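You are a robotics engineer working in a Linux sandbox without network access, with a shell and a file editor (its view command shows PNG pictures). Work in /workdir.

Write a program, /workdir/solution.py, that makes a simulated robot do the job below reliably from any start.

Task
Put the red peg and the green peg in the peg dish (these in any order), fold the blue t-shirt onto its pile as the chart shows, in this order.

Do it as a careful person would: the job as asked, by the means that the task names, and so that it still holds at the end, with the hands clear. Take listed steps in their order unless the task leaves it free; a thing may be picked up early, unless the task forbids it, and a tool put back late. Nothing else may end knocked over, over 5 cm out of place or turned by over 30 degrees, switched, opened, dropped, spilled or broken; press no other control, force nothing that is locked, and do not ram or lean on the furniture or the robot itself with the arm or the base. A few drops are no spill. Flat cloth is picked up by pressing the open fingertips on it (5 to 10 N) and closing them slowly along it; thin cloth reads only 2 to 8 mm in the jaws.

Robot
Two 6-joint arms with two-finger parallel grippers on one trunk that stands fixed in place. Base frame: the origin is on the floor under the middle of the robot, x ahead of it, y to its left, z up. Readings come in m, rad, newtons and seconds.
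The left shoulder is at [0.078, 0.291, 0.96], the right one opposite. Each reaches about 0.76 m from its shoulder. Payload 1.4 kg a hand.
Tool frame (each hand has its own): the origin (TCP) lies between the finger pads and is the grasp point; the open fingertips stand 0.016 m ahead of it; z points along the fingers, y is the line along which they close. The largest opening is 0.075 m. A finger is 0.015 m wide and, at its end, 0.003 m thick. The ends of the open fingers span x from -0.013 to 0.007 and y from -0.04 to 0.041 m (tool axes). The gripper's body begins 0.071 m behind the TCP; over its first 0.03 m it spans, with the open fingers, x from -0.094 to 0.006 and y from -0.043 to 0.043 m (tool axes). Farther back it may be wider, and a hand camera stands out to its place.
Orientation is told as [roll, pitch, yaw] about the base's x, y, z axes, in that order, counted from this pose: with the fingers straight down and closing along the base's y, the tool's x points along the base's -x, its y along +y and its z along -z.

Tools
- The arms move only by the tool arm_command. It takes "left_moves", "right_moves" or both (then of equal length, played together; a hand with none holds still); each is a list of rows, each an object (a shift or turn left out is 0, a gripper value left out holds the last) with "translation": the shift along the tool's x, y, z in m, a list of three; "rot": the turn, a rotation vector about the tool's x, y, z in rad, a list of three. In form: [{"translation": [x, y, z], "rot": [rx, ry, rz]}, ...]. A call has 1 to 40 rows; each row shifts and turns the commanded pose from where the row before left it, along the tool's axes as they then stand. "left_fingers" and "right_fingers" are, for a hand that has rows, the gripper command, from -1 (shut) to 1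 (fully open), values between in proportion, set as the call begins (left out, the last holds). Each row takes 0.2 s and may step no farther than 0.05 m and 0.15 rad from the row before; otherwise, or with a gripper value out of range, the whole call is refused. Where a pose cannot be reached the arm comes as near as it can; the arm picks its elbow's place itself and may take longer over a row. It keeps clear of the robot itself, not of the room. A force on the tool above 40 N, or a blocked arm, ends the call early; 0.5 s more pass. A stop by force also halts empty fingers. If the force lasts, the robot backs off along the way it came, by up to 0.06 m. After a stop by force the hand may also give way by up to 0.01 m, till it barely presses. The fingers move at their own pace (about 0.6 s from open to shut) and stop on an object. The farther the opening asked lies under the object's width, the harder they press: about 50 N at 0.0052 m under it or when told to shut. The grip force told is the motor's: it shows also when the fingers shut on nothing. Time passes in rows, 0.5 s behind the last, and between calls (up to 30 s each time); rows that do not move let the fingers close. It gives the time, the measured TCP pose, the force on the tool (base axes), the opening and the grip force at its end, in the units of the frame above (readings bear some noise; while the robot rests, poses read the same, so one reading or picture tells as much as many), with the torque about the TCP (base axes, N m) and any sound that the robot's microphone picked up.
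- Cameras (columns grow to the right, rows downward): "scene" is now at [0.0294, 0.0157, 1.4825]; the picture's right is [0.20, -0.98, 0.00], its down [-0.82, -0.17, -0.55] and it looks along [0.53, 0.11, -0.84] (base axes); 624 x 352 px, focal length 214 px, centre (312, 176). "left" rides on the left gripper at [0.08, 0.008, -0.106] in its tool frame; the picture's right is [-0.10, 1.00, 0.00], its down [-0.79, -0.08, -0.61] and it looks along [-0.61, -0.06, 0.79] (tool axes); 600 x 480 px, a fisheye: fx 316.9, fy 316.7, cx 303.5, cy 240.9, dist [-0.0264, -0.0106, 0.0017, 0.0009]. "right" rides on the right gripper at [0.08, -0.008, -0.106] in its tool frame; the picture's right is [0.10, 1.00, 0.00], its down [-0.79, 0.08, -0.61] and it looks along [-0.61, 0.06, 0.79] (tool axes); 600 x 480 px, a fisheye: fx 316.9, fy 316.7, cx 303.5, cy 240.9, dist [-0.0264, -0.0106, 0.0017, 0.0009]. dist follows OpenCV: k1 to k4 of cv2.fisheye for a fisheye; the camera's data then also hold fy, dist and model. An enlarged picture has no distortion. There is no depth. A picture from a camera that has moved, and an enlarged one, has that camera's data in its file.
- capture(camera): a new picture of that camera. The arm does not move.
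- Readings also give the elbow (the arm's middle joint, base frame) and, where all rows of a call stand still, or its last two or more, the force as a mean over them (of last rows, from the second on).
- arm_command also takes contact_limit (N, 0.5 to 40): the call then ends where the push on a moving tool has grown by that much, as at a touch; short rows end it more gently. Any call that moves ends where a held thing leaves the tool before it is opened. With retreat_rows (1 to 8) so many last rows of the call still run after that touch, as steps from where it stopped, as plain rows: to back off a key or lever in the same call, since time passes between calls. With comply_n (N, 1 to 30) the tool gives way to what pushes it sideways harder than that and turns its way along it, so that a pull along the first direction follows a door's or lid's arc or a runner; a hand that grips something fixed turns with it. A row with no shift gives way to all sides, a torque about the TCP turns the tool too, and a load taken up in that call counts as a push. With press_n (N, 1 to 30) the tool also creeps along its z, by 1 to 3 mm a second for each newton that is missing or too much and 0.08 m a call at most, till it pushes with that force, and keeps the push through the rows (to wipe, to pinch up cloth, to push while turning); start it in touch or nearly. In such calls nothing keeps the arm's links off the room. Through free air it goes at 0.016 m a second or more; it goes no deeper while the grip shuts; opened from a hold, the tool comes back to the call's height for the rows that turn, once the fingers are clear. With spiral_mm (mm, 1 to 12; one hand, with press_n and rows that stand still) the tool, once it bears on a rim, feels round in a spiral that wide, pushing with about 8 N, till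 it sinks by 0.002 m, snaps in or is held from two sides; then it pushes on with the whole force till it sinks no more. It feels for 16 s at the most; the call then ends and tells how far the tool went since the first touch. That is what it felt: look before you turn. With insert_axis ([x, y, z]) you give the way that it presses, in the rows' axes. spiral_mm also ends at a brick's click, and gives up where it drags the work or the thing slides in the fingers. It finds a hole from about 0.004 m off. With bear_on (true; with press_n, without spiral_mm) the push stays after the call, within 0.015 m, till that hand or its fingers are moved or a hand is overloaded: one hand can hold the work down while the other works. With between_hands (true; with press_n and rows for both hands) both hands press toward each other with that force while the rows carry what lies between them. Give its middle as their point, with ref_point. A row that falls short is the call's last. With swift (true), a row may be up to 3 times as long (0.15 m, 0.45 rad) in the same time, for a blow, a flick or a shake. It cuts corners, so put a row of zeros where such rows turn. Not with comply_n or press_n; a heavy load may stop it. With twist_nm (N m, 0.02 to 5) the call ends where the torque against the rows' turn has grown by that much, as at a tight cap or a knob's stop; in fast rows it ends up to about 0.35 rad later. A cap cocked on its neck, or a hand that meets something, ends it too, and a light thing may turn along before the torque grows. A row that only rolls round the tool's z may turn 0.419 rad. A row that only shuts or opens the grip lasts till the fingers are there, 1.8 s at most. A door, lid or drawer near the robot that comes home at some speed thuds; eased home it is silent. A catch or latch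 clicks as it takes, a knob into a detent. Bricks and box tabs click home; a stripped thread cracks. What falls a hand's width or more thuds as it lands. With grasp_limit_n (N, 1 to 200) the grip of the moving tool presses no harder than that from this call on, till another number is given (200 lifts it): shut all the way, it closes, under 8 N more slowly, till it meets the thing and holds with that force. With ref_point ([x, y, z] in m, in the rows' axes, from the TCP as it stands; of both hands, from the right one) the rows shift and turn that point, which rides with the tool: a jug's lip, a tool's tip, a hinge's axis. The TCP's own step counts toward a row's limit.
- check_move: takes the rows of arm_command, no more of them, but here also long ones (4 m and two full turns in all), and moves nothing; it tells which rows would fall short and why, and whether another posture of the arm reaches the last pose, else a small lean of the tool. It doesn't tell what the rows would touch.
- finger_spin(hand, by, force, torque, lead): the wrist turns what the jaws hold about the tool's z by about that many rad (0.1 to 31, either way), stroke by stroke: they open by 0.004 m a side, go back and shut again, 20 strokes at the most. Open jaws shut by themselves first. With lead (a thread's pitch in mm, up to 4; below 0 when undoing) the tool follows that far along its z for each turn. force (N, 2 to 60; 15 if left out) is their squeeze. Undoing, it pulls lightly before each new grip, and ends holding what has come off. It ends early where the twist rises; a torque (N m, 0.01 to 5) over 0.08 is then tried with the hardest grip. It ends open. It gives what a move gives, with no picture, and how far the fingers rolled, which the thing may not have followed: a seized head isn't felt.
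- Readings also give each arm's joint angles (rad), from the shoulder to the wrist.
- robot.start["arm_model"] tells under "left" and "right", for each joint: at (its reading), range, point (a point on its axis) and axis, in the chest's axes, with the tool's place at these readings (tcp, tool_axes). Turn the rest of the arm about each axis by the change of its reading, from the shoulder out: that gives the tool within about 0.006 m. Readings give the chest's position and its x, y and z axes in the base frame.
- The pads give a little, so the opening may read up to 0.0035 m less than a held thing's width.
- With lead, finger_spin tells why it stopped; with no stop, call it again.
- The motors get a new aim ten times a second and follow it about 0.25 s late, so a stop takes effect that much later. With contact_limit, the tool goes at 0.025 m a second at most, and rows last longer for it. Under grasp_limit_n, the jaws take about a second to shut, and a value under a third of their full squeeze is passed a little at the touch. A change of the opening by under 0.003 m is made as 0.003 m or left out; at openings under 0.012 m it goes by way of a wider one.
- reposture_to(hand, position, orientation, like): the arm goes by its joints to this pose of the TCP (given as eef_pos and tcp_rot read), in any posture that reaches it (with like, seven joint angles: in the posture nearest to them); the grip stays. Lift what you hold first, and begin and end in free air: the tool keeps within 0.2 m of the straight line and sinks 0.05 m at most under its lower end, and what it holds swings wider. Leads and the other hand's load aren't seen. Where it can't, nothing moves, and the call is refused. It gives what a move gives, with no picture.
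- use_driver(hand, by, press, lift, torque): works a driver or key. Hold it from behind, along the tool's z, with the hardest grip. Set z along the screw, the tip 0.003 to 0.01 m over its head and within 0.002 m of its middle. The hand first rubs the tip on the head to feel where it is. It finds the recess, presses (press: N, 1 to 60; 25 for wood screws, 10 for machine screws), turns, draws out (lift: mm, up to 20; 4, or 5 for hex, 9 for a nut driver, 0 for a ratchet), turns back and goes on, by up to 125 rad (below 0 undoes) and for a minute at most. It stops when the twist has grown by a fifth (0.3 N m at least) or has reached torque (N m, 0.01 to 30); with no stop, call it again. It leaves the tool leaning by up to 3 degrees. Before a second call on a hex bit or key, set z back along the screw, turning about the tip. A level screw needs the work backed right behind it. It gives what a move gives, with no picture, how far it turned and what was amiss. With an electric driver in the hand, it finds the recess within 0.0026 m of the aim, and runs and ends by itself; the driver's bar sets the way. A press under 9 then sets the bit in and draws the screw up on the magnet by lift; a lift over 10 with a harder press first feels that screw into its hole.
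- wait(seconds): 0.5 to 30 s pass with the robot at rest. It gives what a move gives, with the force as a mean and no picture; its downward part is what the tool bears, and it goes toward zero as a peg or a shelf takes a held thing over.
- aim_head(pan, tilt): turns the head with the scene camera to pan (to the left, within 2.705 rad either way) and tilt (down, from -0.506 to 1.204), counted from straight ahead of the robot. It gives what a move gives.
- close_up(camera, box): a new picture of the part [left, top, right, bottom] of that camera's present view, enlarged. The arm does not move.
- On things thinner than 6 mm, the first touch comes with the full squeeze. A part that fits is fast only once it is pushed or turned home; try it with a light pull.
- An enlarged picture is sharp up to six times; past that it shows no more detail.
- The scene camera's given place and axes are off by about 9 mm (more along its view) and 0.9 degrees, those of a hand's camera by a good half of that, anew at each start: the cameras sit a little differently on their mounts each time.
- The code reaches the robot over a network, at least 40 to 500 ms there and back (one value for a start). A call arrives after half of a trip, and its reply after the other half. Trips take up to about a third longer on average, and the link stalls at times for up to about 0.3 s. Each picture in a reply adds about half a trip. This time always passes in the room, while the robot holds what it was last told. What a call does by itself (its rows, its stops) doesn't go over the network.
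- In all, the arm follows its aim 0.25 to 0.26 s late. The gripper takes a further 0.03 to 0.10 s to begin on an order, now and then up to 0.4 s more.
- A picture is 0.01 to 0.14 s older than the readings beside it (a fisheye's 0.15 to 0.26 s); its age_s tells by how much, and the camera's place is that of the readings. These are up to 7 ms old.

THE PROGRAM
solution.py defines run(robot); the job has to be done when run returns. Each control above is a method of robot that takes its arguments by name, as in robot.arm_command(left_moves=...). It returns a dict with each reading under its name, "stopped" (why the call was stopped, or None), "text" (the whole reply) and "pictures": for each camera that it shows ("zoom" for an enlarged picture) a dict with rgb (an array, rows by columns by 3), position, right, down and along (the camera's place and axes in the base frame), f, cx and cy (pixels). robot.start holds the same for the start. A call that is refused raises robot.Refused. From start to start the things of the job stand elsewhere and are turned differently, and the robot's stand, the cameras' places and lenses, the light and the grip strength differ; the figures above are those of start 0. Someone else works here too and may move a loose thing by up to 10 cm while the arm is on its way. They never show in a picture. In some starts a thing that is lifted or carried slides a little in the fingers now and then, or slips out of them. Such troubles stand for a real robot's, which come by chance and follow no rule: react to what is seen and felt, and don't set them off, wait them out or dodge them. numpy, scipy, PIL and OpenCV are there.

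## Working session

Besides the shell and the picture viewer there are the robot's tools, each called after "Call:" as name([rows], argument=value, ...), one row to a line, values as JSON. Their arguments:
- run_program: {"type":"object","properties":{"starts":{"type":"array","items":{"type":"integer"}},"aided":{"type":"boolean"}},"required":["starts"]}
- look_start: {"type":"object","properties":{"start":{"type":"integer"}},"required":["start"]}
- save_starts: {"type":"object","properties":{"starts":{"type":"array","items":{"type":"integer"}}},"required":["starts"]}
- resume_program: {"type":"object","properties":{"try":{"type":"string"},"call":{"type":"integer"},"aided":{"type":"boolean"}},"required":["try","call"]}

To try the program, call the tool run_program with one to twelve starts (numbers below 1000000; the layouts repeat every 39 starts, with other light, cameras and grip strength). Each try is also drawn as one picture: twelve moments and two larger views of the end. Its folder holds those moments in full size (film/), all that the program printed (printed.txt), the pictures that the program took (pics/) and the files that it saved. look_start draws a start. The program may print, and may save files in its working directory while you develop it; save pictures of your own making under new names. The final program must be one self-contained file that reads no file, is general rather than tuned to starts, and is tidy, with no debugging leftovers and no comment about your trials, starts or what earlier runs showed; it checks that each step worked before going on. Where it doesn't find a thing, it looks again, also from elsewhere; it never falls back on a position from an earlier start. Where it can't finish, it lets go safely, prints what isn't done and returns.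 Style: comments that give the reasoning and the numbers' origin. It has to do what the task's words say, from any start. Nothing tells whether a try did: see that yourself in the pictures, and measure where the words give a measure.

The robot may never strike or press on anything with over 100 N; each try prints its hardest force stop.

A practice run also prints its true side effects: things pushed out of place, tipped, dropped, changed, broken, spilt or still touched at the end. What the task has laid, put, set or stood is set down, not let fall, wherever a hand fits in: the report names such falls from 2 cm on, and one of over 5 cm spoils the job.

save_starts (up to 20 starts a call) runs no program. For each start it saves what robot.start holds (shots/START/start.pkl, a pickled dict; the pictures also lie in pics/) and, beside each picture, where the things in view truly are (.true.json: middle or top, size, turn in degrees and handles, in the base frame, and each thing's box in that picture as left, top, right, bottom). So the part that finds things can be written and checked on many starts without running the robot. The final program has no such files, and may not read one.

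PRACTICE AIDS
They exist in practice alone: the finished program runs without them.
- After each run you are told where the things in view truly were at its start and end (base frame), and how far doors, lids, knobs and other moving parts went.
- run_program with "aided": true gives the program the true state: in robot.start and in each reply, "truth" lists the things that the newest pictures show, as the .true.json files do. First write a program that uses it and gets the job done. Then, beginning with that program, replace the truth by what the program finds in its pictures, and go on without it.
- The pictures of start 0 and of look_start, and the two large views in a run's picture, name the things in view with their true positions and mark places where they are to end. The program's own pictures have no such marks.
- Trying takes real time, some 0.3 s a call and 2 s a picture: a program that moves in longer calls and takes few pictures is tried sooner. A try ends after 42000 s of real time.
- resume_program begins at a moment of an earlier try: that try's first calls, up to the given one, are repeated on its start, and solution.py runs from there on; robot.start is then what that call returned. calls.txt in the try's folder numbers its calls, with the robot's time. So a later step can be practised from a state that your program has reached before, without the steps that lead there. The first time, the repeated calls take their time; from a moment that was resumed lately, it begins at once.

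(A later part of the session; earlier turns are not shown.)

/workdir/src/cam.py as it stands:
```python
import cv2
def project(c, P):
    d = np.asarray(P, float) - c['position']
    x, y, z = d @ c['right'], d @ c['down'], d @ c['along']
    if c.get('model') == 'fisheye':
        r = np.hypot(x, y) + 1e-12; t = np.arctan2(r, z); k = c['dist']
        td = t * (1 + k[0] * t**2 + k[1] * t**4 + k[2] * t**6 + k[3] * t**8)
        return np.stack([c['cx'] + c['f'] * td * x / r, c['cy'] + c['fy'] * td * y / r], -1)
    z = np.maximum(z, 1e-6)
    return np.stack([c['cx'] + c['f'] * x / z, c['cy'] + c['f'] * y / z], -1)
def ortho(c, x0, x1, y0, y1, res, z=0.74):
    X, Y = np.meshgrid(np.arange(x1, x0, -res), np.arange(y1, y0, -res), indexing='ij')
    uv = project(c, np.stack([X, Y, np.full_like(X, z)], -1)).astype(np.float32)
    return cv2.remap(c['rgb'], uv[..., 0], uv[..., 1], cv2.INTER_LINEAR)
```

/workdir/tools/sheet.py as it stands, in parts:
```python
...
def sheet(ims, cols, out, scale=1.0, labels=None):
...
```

Call:
run_program(starts=[0,3,8,12,16,17,21,22,23,29,33,36], aided=true)

```text
start 0: the program ran to its end; ended at 5 s after 4 calls; force stops 0; side effects: none; picture: runs/005_start0/film.png
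truly, at the start (base frame, m): peg middle [0.525, 0.136, 0.748], turned 1.0 degrees; peg dish top [0.528, 0.279, 0.744], turned -62.0 degrees; peg middle [0.42, -0.25, 0.748], turned 101.0 degrees; blue t-shirt middle [0.592, -0.115, 0.766], its own corners (two of the hem, then the upper outer ends) [[0.608, -0.125, 0.741], [0.586, -0.062, 0.741], [0.571, -0.023, 0.745], [0.643, -0.2, 0.741]], the middle of its top edge [0.613, -0.002, 0.741], 24% lying open; peg dish middle [0.528, 0.279, 0.755], turned -62.0 degrees; folded blue t-shirt middle [0.603, -0.374, 0.771], turned -88.0 degrees
truly, at the end (base frame, m): peg middle [0.525, 0.136, 0.748], turned 1.0 degrees; peg dish top [0.528, 0.279, 0.744], turned -62.0 degrees; peg middle [0.42, -0.25, 0.748], turned 101.0 degrees; blue t-shirt middle [0.592, -0.115, 0.766], its own corners (two of the hem, then the upper outer ends) [[0.608, -0.125, 0.741], [0.586, -0.062, 0.741], [0.571, -0.023, 0.745], [0.643, -0.2, 0.741]], the middle of its top edge [0.613, -0.002, 0.741], 24% lying open; peg dish middle [0.528, 0.279, 0.755], turned -62.0 degrees
start wall 1798444899.8497179 /workdir/runs/005_start0 ['.link', 'solution.py', 'printed.txt', 'pics'] 2
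t=2.6 real 5.6 stop=None
   left p=[0.1974 0.448  0.9994] err=[-2.6 -2.  -0.6] rerr=[0.2 0.5 0.1] F=[0.9, 1.0, 0.8] w=0.075 gf=0.0
   right p=[ 0.1966 -0.4477  0.9992] err=[-3.4  2.3 -0.8] rerr=[ 0.1  1.1 -0.1] F=[0.5, 0.9, 0.0] w=0.075 gf=0.1
   shirt {'centre': [0.592, -0.115, 0.766], 'corners': [[0.646, -0.014, 0.748], [0.489, -0.059, 0.745], [0.516, -0.181, 0.771], [0.672, -0.223, 0.747]], 'top_z': 0.813, 'own_corners': [[0.608, -0.125, 0.741], [0.586, -0.062, 0.741], [0.571, -0.023, 0.745], [0.643, -0.2, 0.741]], 'lies_open': 0.24, 'neck': [0.613, -0.002, 0.741]}
   shirt {'centre': [0.592, -0.115, 0.766], 'corners': [[0.646, -0.014, 0.748], [0.489, -0.059, 0.745], [0.516, -0.181, 0.771], [0.672, -0.223, 0.747]], 'top_z': 0.813, 'own_corners': [[0.608, -0.125, 0.741], [0.586, -0.062, 0.741], [0.571, -0.023, 0.745], [0.643, -0.2, 0.741]], 'lies_open': 0.24, 'neck': [0.613, -0.002, 0.741]}
end wall 1798444911.3340065

start 3: the program ran to its end; ended at 4 s after 4 calls; force stops 0; side effects: none; picture: runs/005_start3/film.png
truly, at the start (base frame, m): peg middle [0.399, 0.238, 0.748], turned -24.0 degrees; peg dish top [0.279, 0.13, 0.744], turned 97.0 degrees; peg middle [0.347, -0.27, 0.748], turned 53.0 degrees; blue t-shirt middle [0.423, -0.113, 0.766], its own corners (two of the hem, then the upper outer ends) [[0.441, -0.118, 0.741], [0.404, -0.063, 0.741], [0.38, -0.028, 0.745], [0.493, -0.182, 0.741]], the middle of its top edge [0.416, 0.002, 0.741], 24% lying open; peg dish middle [0.279, 0.13, 0.755], turned 97.0 degrees; folded blue t-shirt middle [0.367, -0.473, 0.771], turned -93.0 degrees; folded blue t-shirt middle [0.377, -0.484, 0.75], turned -95.0 degrees
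truly, at the end (base frame, m): peg middle [0.399, 0.238, 0.748], turned -24.0 degrees; peg dish top [0.279, 0.13, 0.744], turned 97.0 degrees; peg middle [0.347, -0.27, 0.748], turned 53.0 degrees; blue t-shirt middle [0.423, -0.113, 0.766], its own corners (two of the hem, then the upper outer ends) [[0.441, -0.118, 0.741], [0.404, -0.063, 0.741], [0.38, -0.028, 0.745], [0.493, -0.182, 0.741]], the middle of its top edge [0.416, 0.002, 0.741], 24% lying open; folded blue t-shirt middle [0.367, -0.473, 0.771], turned -93.0 degrees; folded blue t-shirt middle [0.377, -0.484, 0.75], turned -95.0 degrees; peg dish middle [0.279, 0.13, 0.755], turned 97.0 degrees
start wall 1798444859.5572681 /workdir/runs/005_start3 ['.link', 'solution.py', 'printed.txt', 'pics'] 2
t=2.6 real 7.2 stop=None
   left p=[0.1956 0.4481 0.9969] err=[-4.4 -1.9 -3.1] rerr=[-0.3  0.8  0.2] F=[-1.2, -2.4, -1.9] w=0.0749 gf=0.0
   right p=[ 0.1995 -0.4506  0.9997] err=[-0.5 -0.6 -0.3] rerr=[0.3 0.6 0.5] F=[1.3, -0.4, 1.5] w=0.0749 gf=0.0
   shirt {'centre': [0.423, -0.113, 0.766], 'corners': [[0.451, -0.002, 0.748], [0.31, -0.083, 0.745], [0.365, -0.195, 0.771], [0.527, -0.198, 0.747]], 'top_z': 0.813, 'own_corners': [[0.441, -0.118, 0.741], [0.404, -0.063, 0.741], [0.38, -0.028, 0.745], [0.493, -0.182, 0.741]], 'lies_open': 0.24, 'neck': [0.416, 0.002, 0.741]}
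   shirt {'centre': [0.423, -0.113, 0.766], 'corners': [[0.451, -0.002, 0.748], [0.31, -0.083, 0.745], [0.365, -0.195, 0.771], [0.527, -0.198, 0.747]], 'top_z': 0.813, 'own_corners': [[0.441, -0.118, 0.741], [0.404, -0.063, 0.741], [0.38, -0.028, 0.745], [0.493, -0.182, 0.741]], 'lies_open': 0.24, 'neck': [0.416, 0.002, 0.741]}
end wall 1798444871.6005151

start 8: the program ran to its end; ended at 4 s after 4 calls; force stops 0; side effects: none; picture: runs/005_start8/film.png
truly, at the start (base frame, m): peg middle [0.364, 0.373, 0.748], turned -116.0 degrees; peg dish top [0.251, 0.532, 0.744], turned -97.0 degrees; peg middle [0.243, -0.265, 0.748], turned -115.0 degrees; blue t-shirt middle [0.454, 0.163, 0.766], its own corners (two of the hem, then the upper outer ends) [[0.472, 0.156, 0.741], [0.438, 0.214, 0.741], [0.416, 0.25, 0.745], [0.521, 0.09, 0.741]], the middle of its top edge [0.453, 0.278, 0.741], 24% lying open; folded blue t-shirt middle [0.417, -0.224, 0.771], turned -77.0 degrees; folded blue t-shirt middle [0.431, -0.223, 0.75], turned -80.0 degrees; peg dish middle [0.251, 0.532, 0.755], turned -97.0 degrees
truly, at the end (base frame, m): peg middle [0.364, 0.373, 0.748], turned -116.0 degrees; peg dish top [0.251, 0.532, 0.744], turned -97.0 degrees; peg middle [0.243, -0.265, 0.748], turned -115.0 degrees; blue t-shirt middle [0.454, 0.163, 0.766], its own corners (two of the hem, then the upper outer ends) [[0.472, 0.156, 0.741], [0.438, 0.214, 0.741], [0.416, 0.25, 0.745], [0.521, 0.09, 0.741]], the middle of its top edge [0.453, 0.278, 0.741], 24% lying open; peg dish middle [0.251, 0.532, 0.755], turned -97.0 degrees; folded blue t-shirt middle [0.417, -0.224, 0.771], turned -77.0 degrees; folded blue t-shirt middle [0.431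, -0.223, 0.75], turned -80.0 degrees
start wall 1798444858.0191793 /workdir/runs/005_start8 ['.link', 'solution.py', 'printed.txt', 'pics'] 2
t=2.0 real 6.1 stop=None
   left p=[0.1995 0.4496 1.0005] err=[-0.5 -0.4  0.5] rerr=[-0.1  0.8 -0.4] F=[0.9, 0.2, 0.6] w=0.0751 gf=0.2
   right p=[ 0.199  -0.4503  1.0004] err=[-1.  -0.3  0.4] rerr=[-0.1  0.7  0.5] F=[-0.1, -0.2, 1.4] w=0.0751 gf=0.2
   shirt {'centre': [0.454, 0.163, 0.766], 'corners': [[0.487, 0.273, 0.748], [0.343, 0.198, 0.745], [0.386, 0.088, 0.763], [0.554, 0.073, 0.747]], 'top_z': 0.813, 'own_corners': [[0.472, 0.156, 0.741], [0.438, 0.214, 0.741], [0.416, 0.25, 0.745], [0.521, 0.09, 0.741]], 'lies_open': 0.24, 'neck': [0.453, 0.278, 0.741]}
   shirt {'centre': [0.454, 0.163, 0.766], 'corners': [[0.487, 0.273, 0.748], [0.343, 0.198, 0.745], [0.386, 0.088, 0.763], [0.554, 0.073, 0.747]], 'top_z': 0.813, 'own_corners': [[0.472, 0.156, 0.741], [0.438, 0.214, 0.741], [0.416, 0.25, 0.745], [0.521, 0.09, 0.741]], 'lies_open': 0.24, 'neck': [0.453, 0.278, 0.741]}
end wall 1798444869.9994192

start 12: the program ran to its end; ended at 5 s after 4 calls; force stops 0; side effects: none; picture: runs/005_start12/film.png
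truly, at the start (base frame, m): peg middle [0.214, 0.17, 0.748], turned 175.0 degrees; peg dish top [0.304, 0.388, 0.744], turned 138.0 degrees; peg middle [0.24, -0.188, 0.748], turned -69.0 degrees; blue t-shirt middle [0.402, 0.115, 0.766], its own corners (two of the hem, then the upper outer ends) [[0.417, 0.104, 0.741], [0.402, 0.169, 0.741], [0.393, 0.21, 0.745], [0.442, 0.025, 0.741]], the middle of its top edge [0.437, 0.225, 0.741], 24% lying open; peg dish middle [0.304, 0.388, 0.755], turned 138.0 degrees; folded blue t-shirt middle [0.412, -0.123, 0.771], turned -83.0 degrees; folded blue t-shirt middle [0.425, -0.125, 0.75], turned -86.0 degrees
truly, at the end (base frame, m): peg middle [0.214, 0.17, 0.748], turned 175.0 degrees; peg dish top [0.304, 0.388, 0.744], turned 138.0 degrees; peg middle [0.24, -0.188, 0.748], turned -69.0 degrees; blue t-shirt middle [0.402, 0.115, 0.766], its own corners (two of the hem, then the upper outer ends) [[0.417, 0.104, 0.741], [0.402, 0.169, 0.741], [0.393, 0.21, 0.745], [0.442, 0.025, 0.741]], the middle of its top edge [0.437, 0.225, 0.741], 24% lying open; peg dish middle [0.304, 0.388, 0.755], turned 138.0 degrees
start wall 1798444901.2257404 /workdir/runs/005_start12 ['.link', 'solution.py', 'printed.txt', 'pics'] 2
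t=3.0 real 6.0 stop=None
   left p=[0.1951 0.4469 0.9977] err=[-4.9 -3.1 -2.3] rerr=[-0.3  1.2 -0.2] F=[0.4, -2.1, -2.2] w=0.075 gf=0.1
   right p=[ 0.1953 -0.4481  0.9985] err=[-4.7  1.9 -1.5] rerr=[ 0.1  0.9 -0.3] F=[-1.3, 1.3, -3.0] w=0.075 gf=0.1
   shirt {'centre': [0.402, 0.115, 0.766], 'corners': [[0.307, 0.184, 0.745], [0.318, 0.06, 0.771], [0.467, -0.002, 0.747], [0.468, 0.209, 0.748]], 'top_z': 0.813, 'own_corners': [[0.417, 0.104, 0.741], [0.402, 0.169, 0.741], [0.393, 0.21, 0.745], [0.442, 0.025, 0.741]], 'lies_open': 0.24, 'neck': [0.437, 0.225, 0.741]}
   shirt {'centre': [0.402, 0.115, 0.766], 'corners': [[0.307, 0.184, 0.745], [0.318, 0.06, 0.771], [0.467, -0.002, 0.747], [0.468, 0.209, 0.748]], 'top_z': 0.813, 'own_corners': [[0.417, 0.104, 0.741], [0.402, 0.169, 0.741], [0.393, 0.21, 0.745], [0.442, 0.025, 0.741]], 'lies_open': 0.24, 'neck': [0.437, 0.225, 0.741]}
end wall 1798444913.2267282

start 16: the program ran to its end; ended at 5 s after 4 calls; force stops 0; side effects: none; picture: runs/005_start16/film.png
truly, at the start (base frame, m): peg middle [0.349, 0.275, 0.748], turned -48.0 degrees; peg dish top [0.403, 0.107, 0.744], turned -28.0 degrees; peg middle [0.394, -0.322, 0.748], turned -155.0 degrees; blue t-shirt middle [0.432, -0.194, 0.766], its own corners (two of the hem, then the upper outer ends) [[0.449, -0.202, 0.741], [0.422, -0.141, 0.741], [0.404, -0.103, 0.745], [0.489, -0.274, 0.741]], the middle of its top edge [0.445, -0.08, 0.741], 24% lying open; peg dish middle [0.403, 0.107, 0.755], turned -28.0 degrees; folded blue t-shirt middle [0.454, -0.548, 0.771], turned -90.0 degrees; folded blue t-shirt middle [0.465, -0.557, 0.75], turned -92.0 degrees
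truly, at the end (base frame, m): peg middle [0.349, 0.275, 0.748], turned -48.0 degrees; peg dish top [0.403, 0.107, 0.744], turned -28.0 degrees; peg middle [0.394, -0.322, 0.748], turned -155.0 degrees; blue t-shirt middle [0.432, -0.194, 0.766], its own corners (two of the hem, then the upper outer ends) [[0.449, -0.202, 0.741], [0.422, -0.141, 0.741], [0.404, -0.103, 0.745], [0.489, -0.274, 0.741]], the middle of its top edge [0.445, -0.08, 0.741], 24% lying open; folded blue t-shirt middle [0.454, -0.548, 0.771], turned -90.0 degrees; folded blue t-shirt middle [0.465, -0.557, 0.75], turned -92.0 degrees
start wall 1798444902.7030416 /workdir/runs/005_start16 ['.link', 'solution.py', 'printed.txt', 'pics'] 2
t=2.6 real 6.9 stop=None
   left p=[0.1959 0.4486 0.9986] err=[-4.1 -1.4 -1.4] rerr=[-0.2  0.8 -0.1] F=[0.1, -0.8, -2.0] w=0.0749 gf=0.1
   right p=[ 0.1962 -0.446   0.997 ] err=[-3.8  4.  -3. ] rerr=[ 0.3  1.2 -0.4] F=[-0.4, 0.8, -1.4] w=0.0749 gf=0.1
   shirt {'centre': [0.432, -0.194, 0.766], 'corners': [[0.479, -0.089, 0.748], [0.326, -0.146, 0.745], [0.361, -0.265, 0.771], [0.52, -0.296, 0.747]], 'top_z': 0.813, 'own_corners': [[0.449, -0.202, 0.741], [0.422, -0.141, 0.741], [0.404, -0.103, 0.745], [0.489, -0.274, 0.741]], 'lies_open': 0.24, 'neck': [0.445, -0.08, 0.741]}
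   shirt {'centre': [0.432, -0.194, 0.766], 'corners': [[0.479, -0.089, 0.748], [0.326, -0.146, 0.745], [0.361, -0.265, 0.771], [0.52, -0.296, 0.747]], 'top_z': 0.813, 'own_corners': [[0.449, -0.202, 0.741], [0.422, -0.141, 0.741], [0.404, -0.103, 0.745], [0.489, -0.274, 0.741]], 'lies_open': 0.24, 'neck': [0.445, -0.08, 0.741]}
end wall 1798444915.551295

start 17: the program ran to its end; ended at 5 s after 4 calls; force stops 0; side effects: none; picture: runs/005_start17/film.png
truly, at the start (base frame, m): peg middle [0.324, 0.027, 0.748], turned 57.0 degrees; peg dish top [0.48, 0.23, 0.744], turned -90.0 degrees; peg middle [0.457, -0.299, 0.748], turned -161.0 degrees; blue t-shirt middle [0.442, -0.102, 0.766], its own corners (two of the hem, then the upper outer ends) [[0.46, -0.107, 0.741], [0.423, -0.052, 0.741], [0.398, -0.017, 0.745], [0.513, -0.17, 0.741]], the middle of its top edge [0.434, 0.013, 0.741], 24% lying open; peg dish middle [0.48, 0.23, 0.755], turned -90.0 degrees
truly, at the end (base frame, m): peg middle [0.324, 0.027, 0.748], turned 57.0 degrees; peg dish top [0.48, 0.23, 0.744], turned -90.0 degrees; peg middle [0.457, -0.299, 0.748], turned -161.0 degrees; blue t-shirt middle [0.442, -0.102, 0.766], its own corners (two of the hem, then the upper outer ends) [[0.46, -0.107, 0.741], [0.423, -0.052, 0.741], [0.398, -0.017, 0.745], [0.513, -0.17, 0.741]], the middle of its top edge [0.434, 0.013, 0.741], 24% lying open; peg dish middle [0.48, 0.23, 0.755], turned -90.0 degrees
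start wall 1798444855.4288125 /workdir/runs/005_start17 ['.link', 'solution.py', 'printed.txt', 'pics'] 2
t=2.7 real 6.6 stop=None
   left p=[0.1956 0.4469 0.9978] err=[-4.4 -3.1 -2.2] rerr=[-0.1  1.1  0.4] F=[-0.6, -1.6, -0.1] w=0.0749 gf=0.0
   right p=[ 0.1975 -0.4461  0.9986] err=[-2.5  3.9 -1.4] rerr=[0.1 0.9 0.1] F=[-0.6, 1.5, -0.1] w=0.0749 gf=0.0
   shirt {'centre': [0.442, -0.102, 0.766], 'corners': [[0.469, 0.01, 0.748], [0.329, -0.074, 0.745], [0.385, -0.184, 0.771], [0.547, -0.186, 0.747]], 'top_z': 0.813, 'own_corners': [[0.46, -0.107, 0.741], [0.423, -0.052, 0.741], [0.398, -0.017, 0.745], [0.513, -0.17, 0.741]], 'lies_open': 0.24, 'neck': [0.434, 0.013, 0.741]}
   shirt {'centre': [0.442, -0.102, 0.766], 'corners': [[0.469, 0.01, 0.748], [0.329, -0.074, 0.745], [0.385, -0.184, 0.771], [0.547, -0.186, 0.747]], 'top_z': 0.813, 'own_corners': [[0.46, -0.107, 0.741], [0.423, -0.052, 0.741], [0.398, -0.017, 0.745], [0.513, -0.17, 0.741]], 'lies_open': 0.24, 'neck': [0.434, 0.013, 0.741]}
end wall 1798444868.32386

start 21: the program ran to its end; ended at 5 s after 4 calls; force stops 0; side effects: none; picture: runs/005_start21/film.png
truly, at the start (base frame, m): peg middle [0.413, 0.565, 0.748], turned -106.0 degrees; peg dish top [0.34, 0.39, 0.744], turned -169.0 degrees; peg middle [0.237, -0.082, 0.748], turned 1.0 degrees; blue t-shirt middle [0.365, 0.131, 0.766], its own corners (two of the hem, then the upper outer ends) [[0.383, 0.125, 0.741], [0.347, 0.181, 0.741], [0.323, 0.216, 0.745], [0.434, 0.061, 0.741]], the middle of its top edge [0.359, 0.246, 0.741], 24% lying open; folded blue t-shirt middle [0.464, -0.096, 0.771], turned -92.0 degrees; peg dish middle [0.34, 0.39, 0.755], turned -169.0 degrees; folded blue t-shirt middle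 [0.474, -0.107, 0.75], turned -95.0 degrees
truly, at the end (base frame, m): peg middle [0.413, 0.565, 0.748], turned -106.0 degrees; peg dish top [0.34, 0.39, 0.744], turned -169.0 degrees; peg middle [0.237, -0.082, 0.748], turned 1.0 degrees; blue t-shirt middle [0.365, 0.131, 0.766], its own corners (two of the hem, then the upper outer ends) [[0.383, 0.125, 0.741], [0.347, 0.181, 0.741], [0.323, 0.216, 0.745], [0.434, 0.061, 0.741]], the middle of its top edge [0.359, 0.246, 0.741], 24% lying open; peg dish middle [0.34, 0.39, 0.755], turned -169.0 degrees
start wall 1798444902.0668008 /workdir/runs/005_start21 ['.link', 'solution.py', 'printed.txt', 'pics'] 2
t=3.2 real 8.4 stop=None
   left p=[0.2003 0.4498 0.9999] err=[ 0.3 -0.2 -0.1] rerr=[-0.7 -0.  -0.2] F=[2.1, 1.3, 2.9] w=0.075 gf=0.0
   right p=[ 0.196  -0.4464  0.9978] err=[-4.   3.6 -2.2] rerr=[ 0.3  0.6 -0.3] F=[-1.4, 3.0, -2.2] w=0.075 gf=0.1
   shirt {'centre': [0.365, 0.131, 0.766], 'corners': [[0.394, 0.242, 0.748], [0.252, 0.162, 0.745], [0.306, 0.05, 0.771], [0.468, 0.045, 0.747]], 'top_z': 0.813, 'own_corners': [[0.383, 0.125, 0.741], [0.347, 0.181, 0.741], [0.323, 0.216, 0.745], [0.434, 0.061, 0.741]], 'lies_open': 0.24, 'neck': [0.359, 0.246, 0.741]}
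   shirt {'centre': [0.365, 0.131, 0.766], 'corners': [[0.394, 0.242, 0.748], [0.252, 0.162, 0.745], [0.306, 0.05, 0.771], [0.468, 0.045, 0.747]], 'top_z': 0.813, 'own_corners': [[0.383, 0.125, 0.741], [0.347, 0.181, 0.741], [0.323, 0.216, 0.745], [0.434, 0.061, 0.741]], 'lies_open': 0.24, 'neck': [0.359, 0.246, 0.741]}
end wall 1798444915.4188068

start 22: the program ran to its end; ended at 4 s after 4 calls; force stops 0; side effects: none; picture: runs/005_start22/film.png
truly, at the start (base frame, m): peg middle [0.384, 0.111, 0.748], turned 177.0 degrees; peg dish top [0.607, 0.21, 0.744], turned -171.0 degrees; peg middle [0.244, -0.173, 0.748], turned 50.0 degrees; blue t-shirt middle [0.422, -0.186, 0.766], its own corners (two of the hem, then the upper outer ends) [[0.428, -0.204, 0.741], [0.45, -0.141, 0.741], [0.463, -0.101, 0.745], [0.408, -0.284, 0.741]], the middle of its top edge [0.509, -0.112, 0.741], 24% lying open; folded blue t-shirt middle [0.109, -0.406, 0.771], turned -141.0 degrees; folding chart middle [0.622, -0.43, 0.873], turned -118.0 degrees; folded blue t-shirt middle [0.106, -0.423, 0.75], turned -143.0 degrees
truly, at the end (base frame, m): peg middle [0.384, 0.111, 0.748], turned 177.0 degrees; peg dish top [0.607, 0.21, 0.744], turned -171.0 degrees; peg middle [0.244, -0.173, 0.748], turned 50.0 degrees; blue t-shirt middle [0.422, -0.186, 0.766], its own corners (two of the hem, then the upper outer ends) [[0.428, -0.204, 0.741], [0.45, -0.141, 0.741], [0.463, -0.101, 0.745], [0.408, -0.284, 0.741]], the middle of its top edge [0.509, -0.112, 0.741], 24% lying open; folded blue t-shirt middle [0.109, -0.406, 0.771], turned -141.0 degrees; folded blue t-shirt middle [0.106, -0.423, 0.75], turned -143.0 degrees; folding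 chart middle [0.622, -0.43, 0.873], turned -118.0 degrees
start wall 1798444859.879424 /workdir/runs/005_start22 ['.link', 'solution.py', 'printed.txt', 'pics'] 2
t=2.2 real 6.3 stop=None
   left p=[0.2014 0.452  1.0014] err=[1.4 2.  1.4] rerr=[ 0.6  0.2 -0.3] F=[1.6, 0.8, 1.3] w=0.075 gf=0.1
   right p=[ 0.1997 -0.4489  0.9985] err=[-0.3  1.1 -1.5] rerr=[ 0.5  1.  -0.1] F=[2.2, -0.3, 1.2] w=0.075 gf=0.1
   shirt {'centre': [0.422, -0.186, 0.766], 'corners': [[0.527, -0.141, 0.748], [0.377, -0.078, 0.745], [0.321, -0.189, 0.771], [0.416, -0.321, 0.747]], 'top_z': 0.813, 'own_corners': [[0.428, -0.204, 0.741], [0.45, -0.141, 0.741], [0.463, -0.101, 0.745], [0.408, -0.284, 0.741]], 'lies_open': 0.24, 'neck': [0.509, -0.112, 0.741]}
   shirt {'centre': [0.422, -0.186, 0.766], 'corners': [[0.527, -0.141, 0.748], [0.377, -0.078, 0.745], [0.321, -0.189, 0.771], [0.416, -0.321, 0.747]], 'top_z': 0.813, 'own_corners': [[0.428, -0.204, 0.741], [0.45, -0.141, 0.741], [0.463, -0.101, 0.745], [0.408, -0.284, 0.741]], 'lies_open': 0.24, 'neck': [0.509, -0.112, 0.741]}
end wall 1798444871.2946799

start 23: the program ran to its end; ended at 5 s after 4 calls; force stops 0; side effects: none; picture: runs/005_start23/film.png
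truly, at the start (base frame, m): peg middle [0.585, -0.006, 0.748], turned -40.0 degrees; peg dish top [0.65, 0.09, 0.744], turned -15.0 degrees; peg middle [0.206, -0.222, 0.748], turned 21.0 degrees; blue t-shirt middle [0.46, -0.23, 0.766], its own corners (two of the hem, then the upper outer ends) [[0.468, -0.247, 0.741], [0.485, -0.183, 0.741], [0.496, -0.142, 0.745], [0.454, -0.329, 0.741]], the middle of its top edge [0.542, -0.149, 0.741], 24% lying open; folded blue t-shirt middle [0.245, -0.446, 0.771], turned -119.0 degrees; folded blue t-shirt middle [0.255, -0.455, 0.75], turned -122.0 degrees; folding chart middle [0.664, -0.464, 0.873], turned -123.0 degrees
truly, at the end (base frame, m): peg middle [0.585, -0.006, 0.748], turned -40.0 degrees; peg dish top [0.65, 0.09, 0.744], turned -15.0 degrees; peg middle [0.206, -0.222, 0.748], turned 21.0 degrees; blue t-shirt middle [0.46, -0.23, 0.766], its own corners (two of the hem, then the upper outer ends) [[0.468, -0.247, 0.741], [0.485, -0.183, 0.741], [0.496, -0.142, 0.745], [0.454, -0.329, 0.741]], the middle of its top edge [0.542, -0.149, 0.741], 24% lying open; folded blue t-shirt middle [0.245, -0.446, 0.771], turned -119.0 degrees; folded blue t-shirt middle [0.255, -0.455, 0.75], turned -122.0 degrees
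start wall 1798444903.7933085 /workdir/runs/005_start23 ['.link', 'solution.py', 'printed.txt', 'pics'] 2
t=2.2 real 5.0 stop=None
   left p=[0.1998 0.4496 1.0004] err=[-0.2 -0.4  0.4] rerr=[-0.1  0.8 -1. ] F=[1.5, 0.8, 1.1] w=0.075 gf=0.0
   right p=[ 0.1962 -0.4469  0.9986] err=[-3.8  3.1 -1.4] rerr=[ 0.4  1.1 -0.2] F=[0.5, 0.6, -0.1] w=0.075 gf=0.1
   shirt {'centre': [0.46, -0.23, 0.766], 'corners': [[0.562, -0.177, 0.748], [0.407, -0.126, 0.745], [0.36, -0.24, 0.771], [0.465, -0.365, 0.747]], 'top_z': 0.813, 'own_corners': [[0.468, -0.247, 0.741], [0.485, -0.183, 0.741], [0.496, -0.142, 0.745], [0.454, -0.329, 0.741]], 'lies_open': 0.24, 'neck': [0.542, -0.149, 0.741]}
   shirt {'centre': [0.46, -0.23, 0.766], 'corners': [[0.562, -0.177, 0.748], [0.407, -0.126, 0.745], [0.36, -0.24, 0.771], [0.465, -0.365, 0.747]], 'top_z': 0.813, 'own_corners': [[0.468, -0.247, 0.741], [0.485, -0.183, 0.741], [0.496, -0.142, 0.745], [0.454, -0.329, 0.741]], 'lies_open': 0.24, 'neck': [0.542, -0.149, 0.741]}
end wall 1798444916.8458424

start 29: the program ran to its end; ended at 4 s after 4 calls; force stops 0; side effects: none; picture: runs/005_start29/film.png
truly, at the start (base frame, m): peg middle [0.499, -0.093, 0.748], turned -44.0 degrees; peg dish top [0.648, 0.026, 0.744], turned 61.0 degrees; peg middle [0.231, -0.37, 0.748], turned 161.0 degrees; blue t-shirt middle [0.511, -0.354, 0.766], its own corners (two of the hem, then the upper outer ends) [[0.516, -0.372, 0.741], [0.541, -0.31, 0.741], [0.556, -0.27, 0.745], [0.492, -0.451, 0.741]], the middle of its top edge [0.602, -0.283, 0.741], 24% lying open
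truly, at the end (base frame, m): peg middle [0.499, -0.093, 0.748], turned -44.0 degrees; peg dish top [0.648, 0.026, 0.744], turned 61.0 degrees; peg middle [0.231, -0.37, 0.748], turned 161.0 degrees; blue t-shirt middle [0.511, -0.354, 0.766], its own corners (two of the hem, then the upper outer ends) [[0.516, -0.372, 0.741], [0.541, -0.31, 0.741], [0.556, -0.27, 0.745], [0.492, -0.451, 0.741]], the middle of its top edge [0.602, -0.283, 0.741], 24% lying open; folded blue t-shirt middle [0.14, -0.65, 0.771], turned -107.0 degrees; folded blue t-shirt middle [0.145, -0.663, 0.75], turned -110.0 degrees
start wall 1798444859.9744685 /workdir/runs/005_start29 ['.link', 'solution.py', 'printed.txt', 'pics'] 2
t=2.1 real 5.6 stop=None
   left p=[0.2005 0.4496 1.0011] err=[ 0.5 -0.4  1.1] rerr=[-0.3  0.8 -0.6] F=[1.2, 0.8, 0.8] w=0.075 gf=0.1
   right p=[ 0.1991 -0.4501  1.0013] err=[-0.9 -0.1  1.3] rerr=[-0.   0.5  0.1] F=[1.2, -0.6, 2.2] w=0.075 gf=0.0
   shirt {'centre': [0.511, -0.354, 0.766], 'corners': [[0.618, -0.314, 0.748], [0.471, -0.243, 0.745], [0.41, -0.352, 0.771], [0.498, -0.488, 0.747]], 'top_z': 0.813, 'own_corners': [[0.516, -0.372, 0.741], [0.541, -0.31, 0.741], [0.556, -0.27, 0.745], [0.492, -0.451, 0.741]], 'lies_open': 0.24, 'neck': [0.602, -0.283, 0.741]}
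   shirt {'centre': [0.511, -0.354, 0.766], 'corners': [[0.618, -0.314, 0.748], [0.471, -0.243, 0.745], [0.41, -0.352, 0.771], [0.498, -0.488, 0.747]], 'top_z': 0.813, 'own_corners': [[0.516, -0.372, 0.741], [0.541, -0.31, 0.741], [0.556, -0.27, 0.745], [0.492, -0.451, 0.741]], 'lies_open': 0.24, 'neck': [0.602, -0.283, 0.741]}
end wall 1798444872.684778

start 33: the program ran to its end; ended at 4 s after 4 calls; force stops 0; side effects: none; picture: runs/005_start33/film.png
truly, at the start (base frame, m): peg middle [0.392, 0.022, 0.748], turned -173.0 degrees; peg dish top [0.494, -0.056, 0.744], turned 156.0 degrees; peg middle [0.233, -0.248, 0.748], turned 48.0 degrees; blue t-shirt middle [0.365, -0.341, 0.766], its own corners (two of the hem, then the upper outer ends) [[0.374, -0.357, 0.741], [0.387, -0.292, 0.741], [0.395, -0.25, 0.745], [0.366, -0.439, 0.741]], the middle of its top edge [0.441, -0.254, 0.741], 24% lying open; folded blue t-shirt middle [0.155, -0.51, 0.771], turned -143.0 degrees; folded blue t-shirt middle [0.151, -0.527, 0.75], turned -145.0 degrees; folding chart middle [0.576, -0.537, 0.873], turned -137.0 degrees; peg dish middle [0.494, -0.056, 0.755], turned 156.0 degrees
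truly, at the end (base frame, m): peg middle [0.392, 0.022, 0.748], turned -173.0 degrees; peg dish top [0.494, -0.056, 0.744], turned 156.0 degrees; peg middle [0.233, -0.248, 0.748], turned 48.0 degrees; blue t-shirt middle [0.365, -0.341, 0.766], its own corners (two of the hem, then the upper outer ends) [[0.374, -0.357, 0.741], [0.387, -0.292, 0.741], [0.395, -0.25, 0.745], [0.366, -0.439, 0.741]], the middle of its top edge [0.441, -0.254, 0.741], 24% lying open; folded blue t-shirt middle [0.155, -0.51, 0.771], turned -143.0 degrees; folding chart middle [0.576, -0.537, 0.873], turned -137.0 degrees
start wall 1798444901.9791567 /workdir/runs/005_start33 ['.link', 'solution.py', 'printed.txt', 'pics'] 2
t=2.0 real 4.9 stop=None
   left p=[0.1988 0.449  1.001 ] err=[-1.2 -1.   1. ] rerr=[-0.   0.8 -0.6] F=[1.6, -0.3, 1.7] w=0.075 gf=0.1
   right p=[ 0.1975 -0.449   1.    ] err=[-2.5  1.   0. ] rerr=[ 0.1  0.8 -0.5] F=[2.1, -1.2, 0.8] w=0.075 gf=0.1
   shirt {'centre': [0.365, -0.341, 0.766], 'corners': [[0.463, -0.281, 0.748], [0.306, -0.24, 0.745], [0.264, -0.35, 0.763], [0.379, -0.474, 0.747]], 'top_z': 0.813, 'own_corners': [[0.374, -0.357, 0.741], [0.387, -0.292, 0.741], [0.395, -0.25, 0.745], [0.366, -0.439, 0.741]], 'lies_open': 0.24, 'neck': [0.441, -0.254, 0.741]}
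   shirt {'centre': [0.365, -0.341, 0.766], 'corners': [[0.463, -0.281, 0.748], [0.306, -0.24, 0.745], [0.264, -0.35, 0.763], [0.379, -0.474, 0.747]], 'top_z': 0.813, 'own_corners': [[0.374, -0.357, 0.741], [0.387, -0.292, 0.741], [0.395, -0.25, 0.745], [0.366, -0.439, 0.741]], 'lies_open': 0.24, 'neck': [0.441, -0.254, 0.741]}
end wall 1798444912.6465814

start 36: the program ran to its end; ended at 5 s after 4 calls; force stops 0; side effects: none; picture: runs/005_start36/film.png
truly, at the start (base frame, m): peg middle [0.442, 0.107, 0.748], turned 168.0 degrees; peg dish top [0.48, 0.23, 0.744], turned -90.0 degrees; peg middle [0.333, -0.322, 0.748], turned -77.0 degrees; blue t-shirt middle [0.414, -0.158, 0.766], its own corners (two of the hem, then the upper outer ends) [[0.431, -0.164, 0.741], [0.396, -0.107, 0.741], [0.374, -0.072, 0.745], [0.481, -0.23, 0.741]], the middle of its top edge [0.411, -0.043, 0.741], 24% lying open; peg dish middle [0.48, 0.23, 0.755], turned -90.0 degrees
truly, at the end (base frame, m): peg middle [0.442, 0.107, 0.748], turned 168.0 degrees; peg dish top [0.48, 0.23, 0.744], turned -90.0 degrees; peg middle [0.333, -0.322, 0.748], turned -77.0 degrees; blue t-shirt middle [0.414, -0.158, 0.766], its own corners (two of the hem, then the upper outer ends) [[0.431, -0.164, 0.741], [0.396, -0.107, 0.741], [0.374, -0.072, 0.745], [0.481, -0.23, 0.741]], the middle of its top edge [0.411, -0.043, 0.741], 24% lying open; folded blue t-shirt middle [0.414, -0.547, 0.771], turned -116.0 degrees; folded blue t-shirt middle [0.418, -0.553, 0.75], turned -119.0 degrees; peg dish middle [0.48, 0.23, 0.755], turned -90.0 degrees
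start wall 1798444859.3368456 /workdir/runs/005_start36 ['.link', 'solution.py', 'printed.txt', 'pics'] 2
t=2.5 real 6.6 stop=None
   left p=[0.2003 0.4515 1.0009] err=[0.3 1.5 0.9] rerr=[ 0.3  0.8 -0.6] F=[1.8, 0.4, 0.7] w=0.075 gf=0.0
   right p=[ 0.1952 -0.4476  0.9969] err=[-4.8  2.4 -3.1] rerr=[ 0.3  1.  -0.3] F=[-0.9, 2.3, -2.0] w=0.075 gf=0.1
   shirt {'centre': [0.414, -0.158, 0.766], 'corners': [[0.445, -0.048, 0.748], [0.301, -0.125, 0.745], [0.352, -0.238, 0.771], [0.514, -0.247, 0.747]], 'top_z': 0.813, 'own_corners': [[0.431, -0.164, 0.741], [0.396, -0.107, 0.741], [0.374, -0.072, 0.745], [0.481, -0.23, 0.741]], 'lies_open': 0.24, 'neck': [0.411, -0.043, 0.741]}
   shirt {'centre': [0.414, -0.158, 0.766], 'corners': [[0.445, -0.048, 0.748], [0.301, -0.125, 0.745], [0.352, -0.238, 0.771], [0.514, -0.247, 0.747]], 'top_z': 0.813, 'own_corners': [[0.431, -0.164, 0.741], [0.396, -0.107, 0.741], [0.374, -0.072, 0.745], [0.481, -0.23, 0.741]], 'lies_open': 0.24, 'neck': [0.411, -0.043, 0.741]}
end wall 1798444873.90908
```

```bash
cd /workdir; for d in $(ls runs | tail -12); do echo $d $(grep wall runs/$d/printed.txt); done
```

```text
005_start0 start wall 1798444899.8497179 /workdir/runs/005_start0 ['.link', 'solution.py', 'printed.txt', 'pics'] 2 end wall 1798444911.3340065
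005_start12 start wall 1798444901.2257404 /workdir/runs/005_start12 ['.link', 'solution.py', 'printed.txt', 'pics'] 2 end wall 1798444913.2267282
005_start16 start wall 1798444902.7030416 /workdir/runs/005_start16 ['.link', 'solution.py', 'printed.txt', 'pics'] 2 end wall 1798444915.551295
005_start17 start wall 1798444855.4288125 /workdir/runs/005_start17 ['.link', 'solution.py', 'printed.txt', 'pics'] 2 end wall 1798444868.32386
005_start21 start wall 1798444902.0668008 /workdir/runs/005_start21 ['.link', 'solution.py', 'printed.txt', 'pics'] 2 end wall 1798444915.4188068
005_start22 start wall 1798444859.879424 /workdir/runs/005_start22 ['.link', 'solution.py', 'printed.txt', 'pics'] 2 end wall 1798444871.2946799
005_start23 start wall 1798444903.7933085 /workdir/runs/005_start23 ['.link', 'solution.py', 'printed.txt', 'pics'] 2 end wall 1798444916.8458424
005_start29 start wall 1798444859.9744685 /workdir/runs/005_start29 ['.link', 'solution.py', 'printed.txt', 'pics'] 2 end wall 1798444872.684778
005_start3 start wall 1798444859.5572681 /workdir/runs/005_start3 ['.link', 'solution.py', 'printed.txt', 'pics'] 2 end wall 1798444871.6005151
005_start33 start wall 1798444901.9791567 /workdir/runs/005_start33 ['.link', 'solution.py', 'printed.txt', 'pics'] 2 end wall 1798444912.6465814
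005_start36 start wall 1798444859.3368456 /workdir/runs/005_start36 ['.link', 'solution.py', 'printed.txt', 'pics'] 2 end wall 1798444873.90908
005_start8 start wall 1798444858.0191793 /workdir/runs/005_start8 ['.link', 'solution.py', 'printed.txt', 'pics'] 2 end wall 1798444869.9994192
```

```bash
cd /workdir; cat > tools/load.py <<'E'
import json, glob, numpy as np, cv2, sys
sys.path.insert(0,'/workdir/src')
def load(f):
    c=json.load(open(f[:-4]+'.json'))
    for k in ('position','right','down','along','dist'):
        if k in c: c[k]=np.array(c[k])
    c['rgb']=cv2.imread(f)[...,::-1].copy()
    return c
E
python3 - <<'E'
import sys; sys.path.insert(0,'tools')
from load import *; from sheet import sheet
exec(open('src/cam.py').read())
ims=[];lab=[]
for s in [0, 3, 8, 12, 16, 17, 21, 22, 23, 29, 33, 36]:
    f=sorted(glob.glob(f'runs/005_start{s}/pics/*scene.png'))[-1]
    c=load(f); o=ortho(c,-0.1,1.1,-0.95,0.95,0.004)[...,::-1].copy()
    for y in (0.3,-0.3):
        for r,col in((0.5,(0,0,255)),(0.68,(255,0,255))):
            cv2.circle(o,(int((0.95-y)/0.004),int((1.1-0.06)/0.004)),int(r/0.004),col,1)
    ims.append(o); lab.append(s)
sheet(ims,4,'view/a.png',1,lab)
c=load('runs/003_start6/pics/004_zoom.png')
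o=ortho(c,0.38,0.72,-0.16,0.18,0.0004,0.75)[...,::-1].copy()
for n,p in zip(['h0','h1','u0','u1','neck'],[[0.561, 0.01, 0.741], [0.507, 0.049, 0.741], [0.472, 0.073, 0.745], [0.633, -0.031, 0.741],[0.495, 0.114, 0.741]]):
    q=(int((0.18-p[1])/0.0004),int((0.72-p[0])/0.0004)); cv2.circle(o,q,5,(0,0,255),-1); cv2.putText(o,n,q,0,0.8,(0,255,255),2)
cv2.imwrite('view/b.png',o)
E
```

```text
(no output)
```

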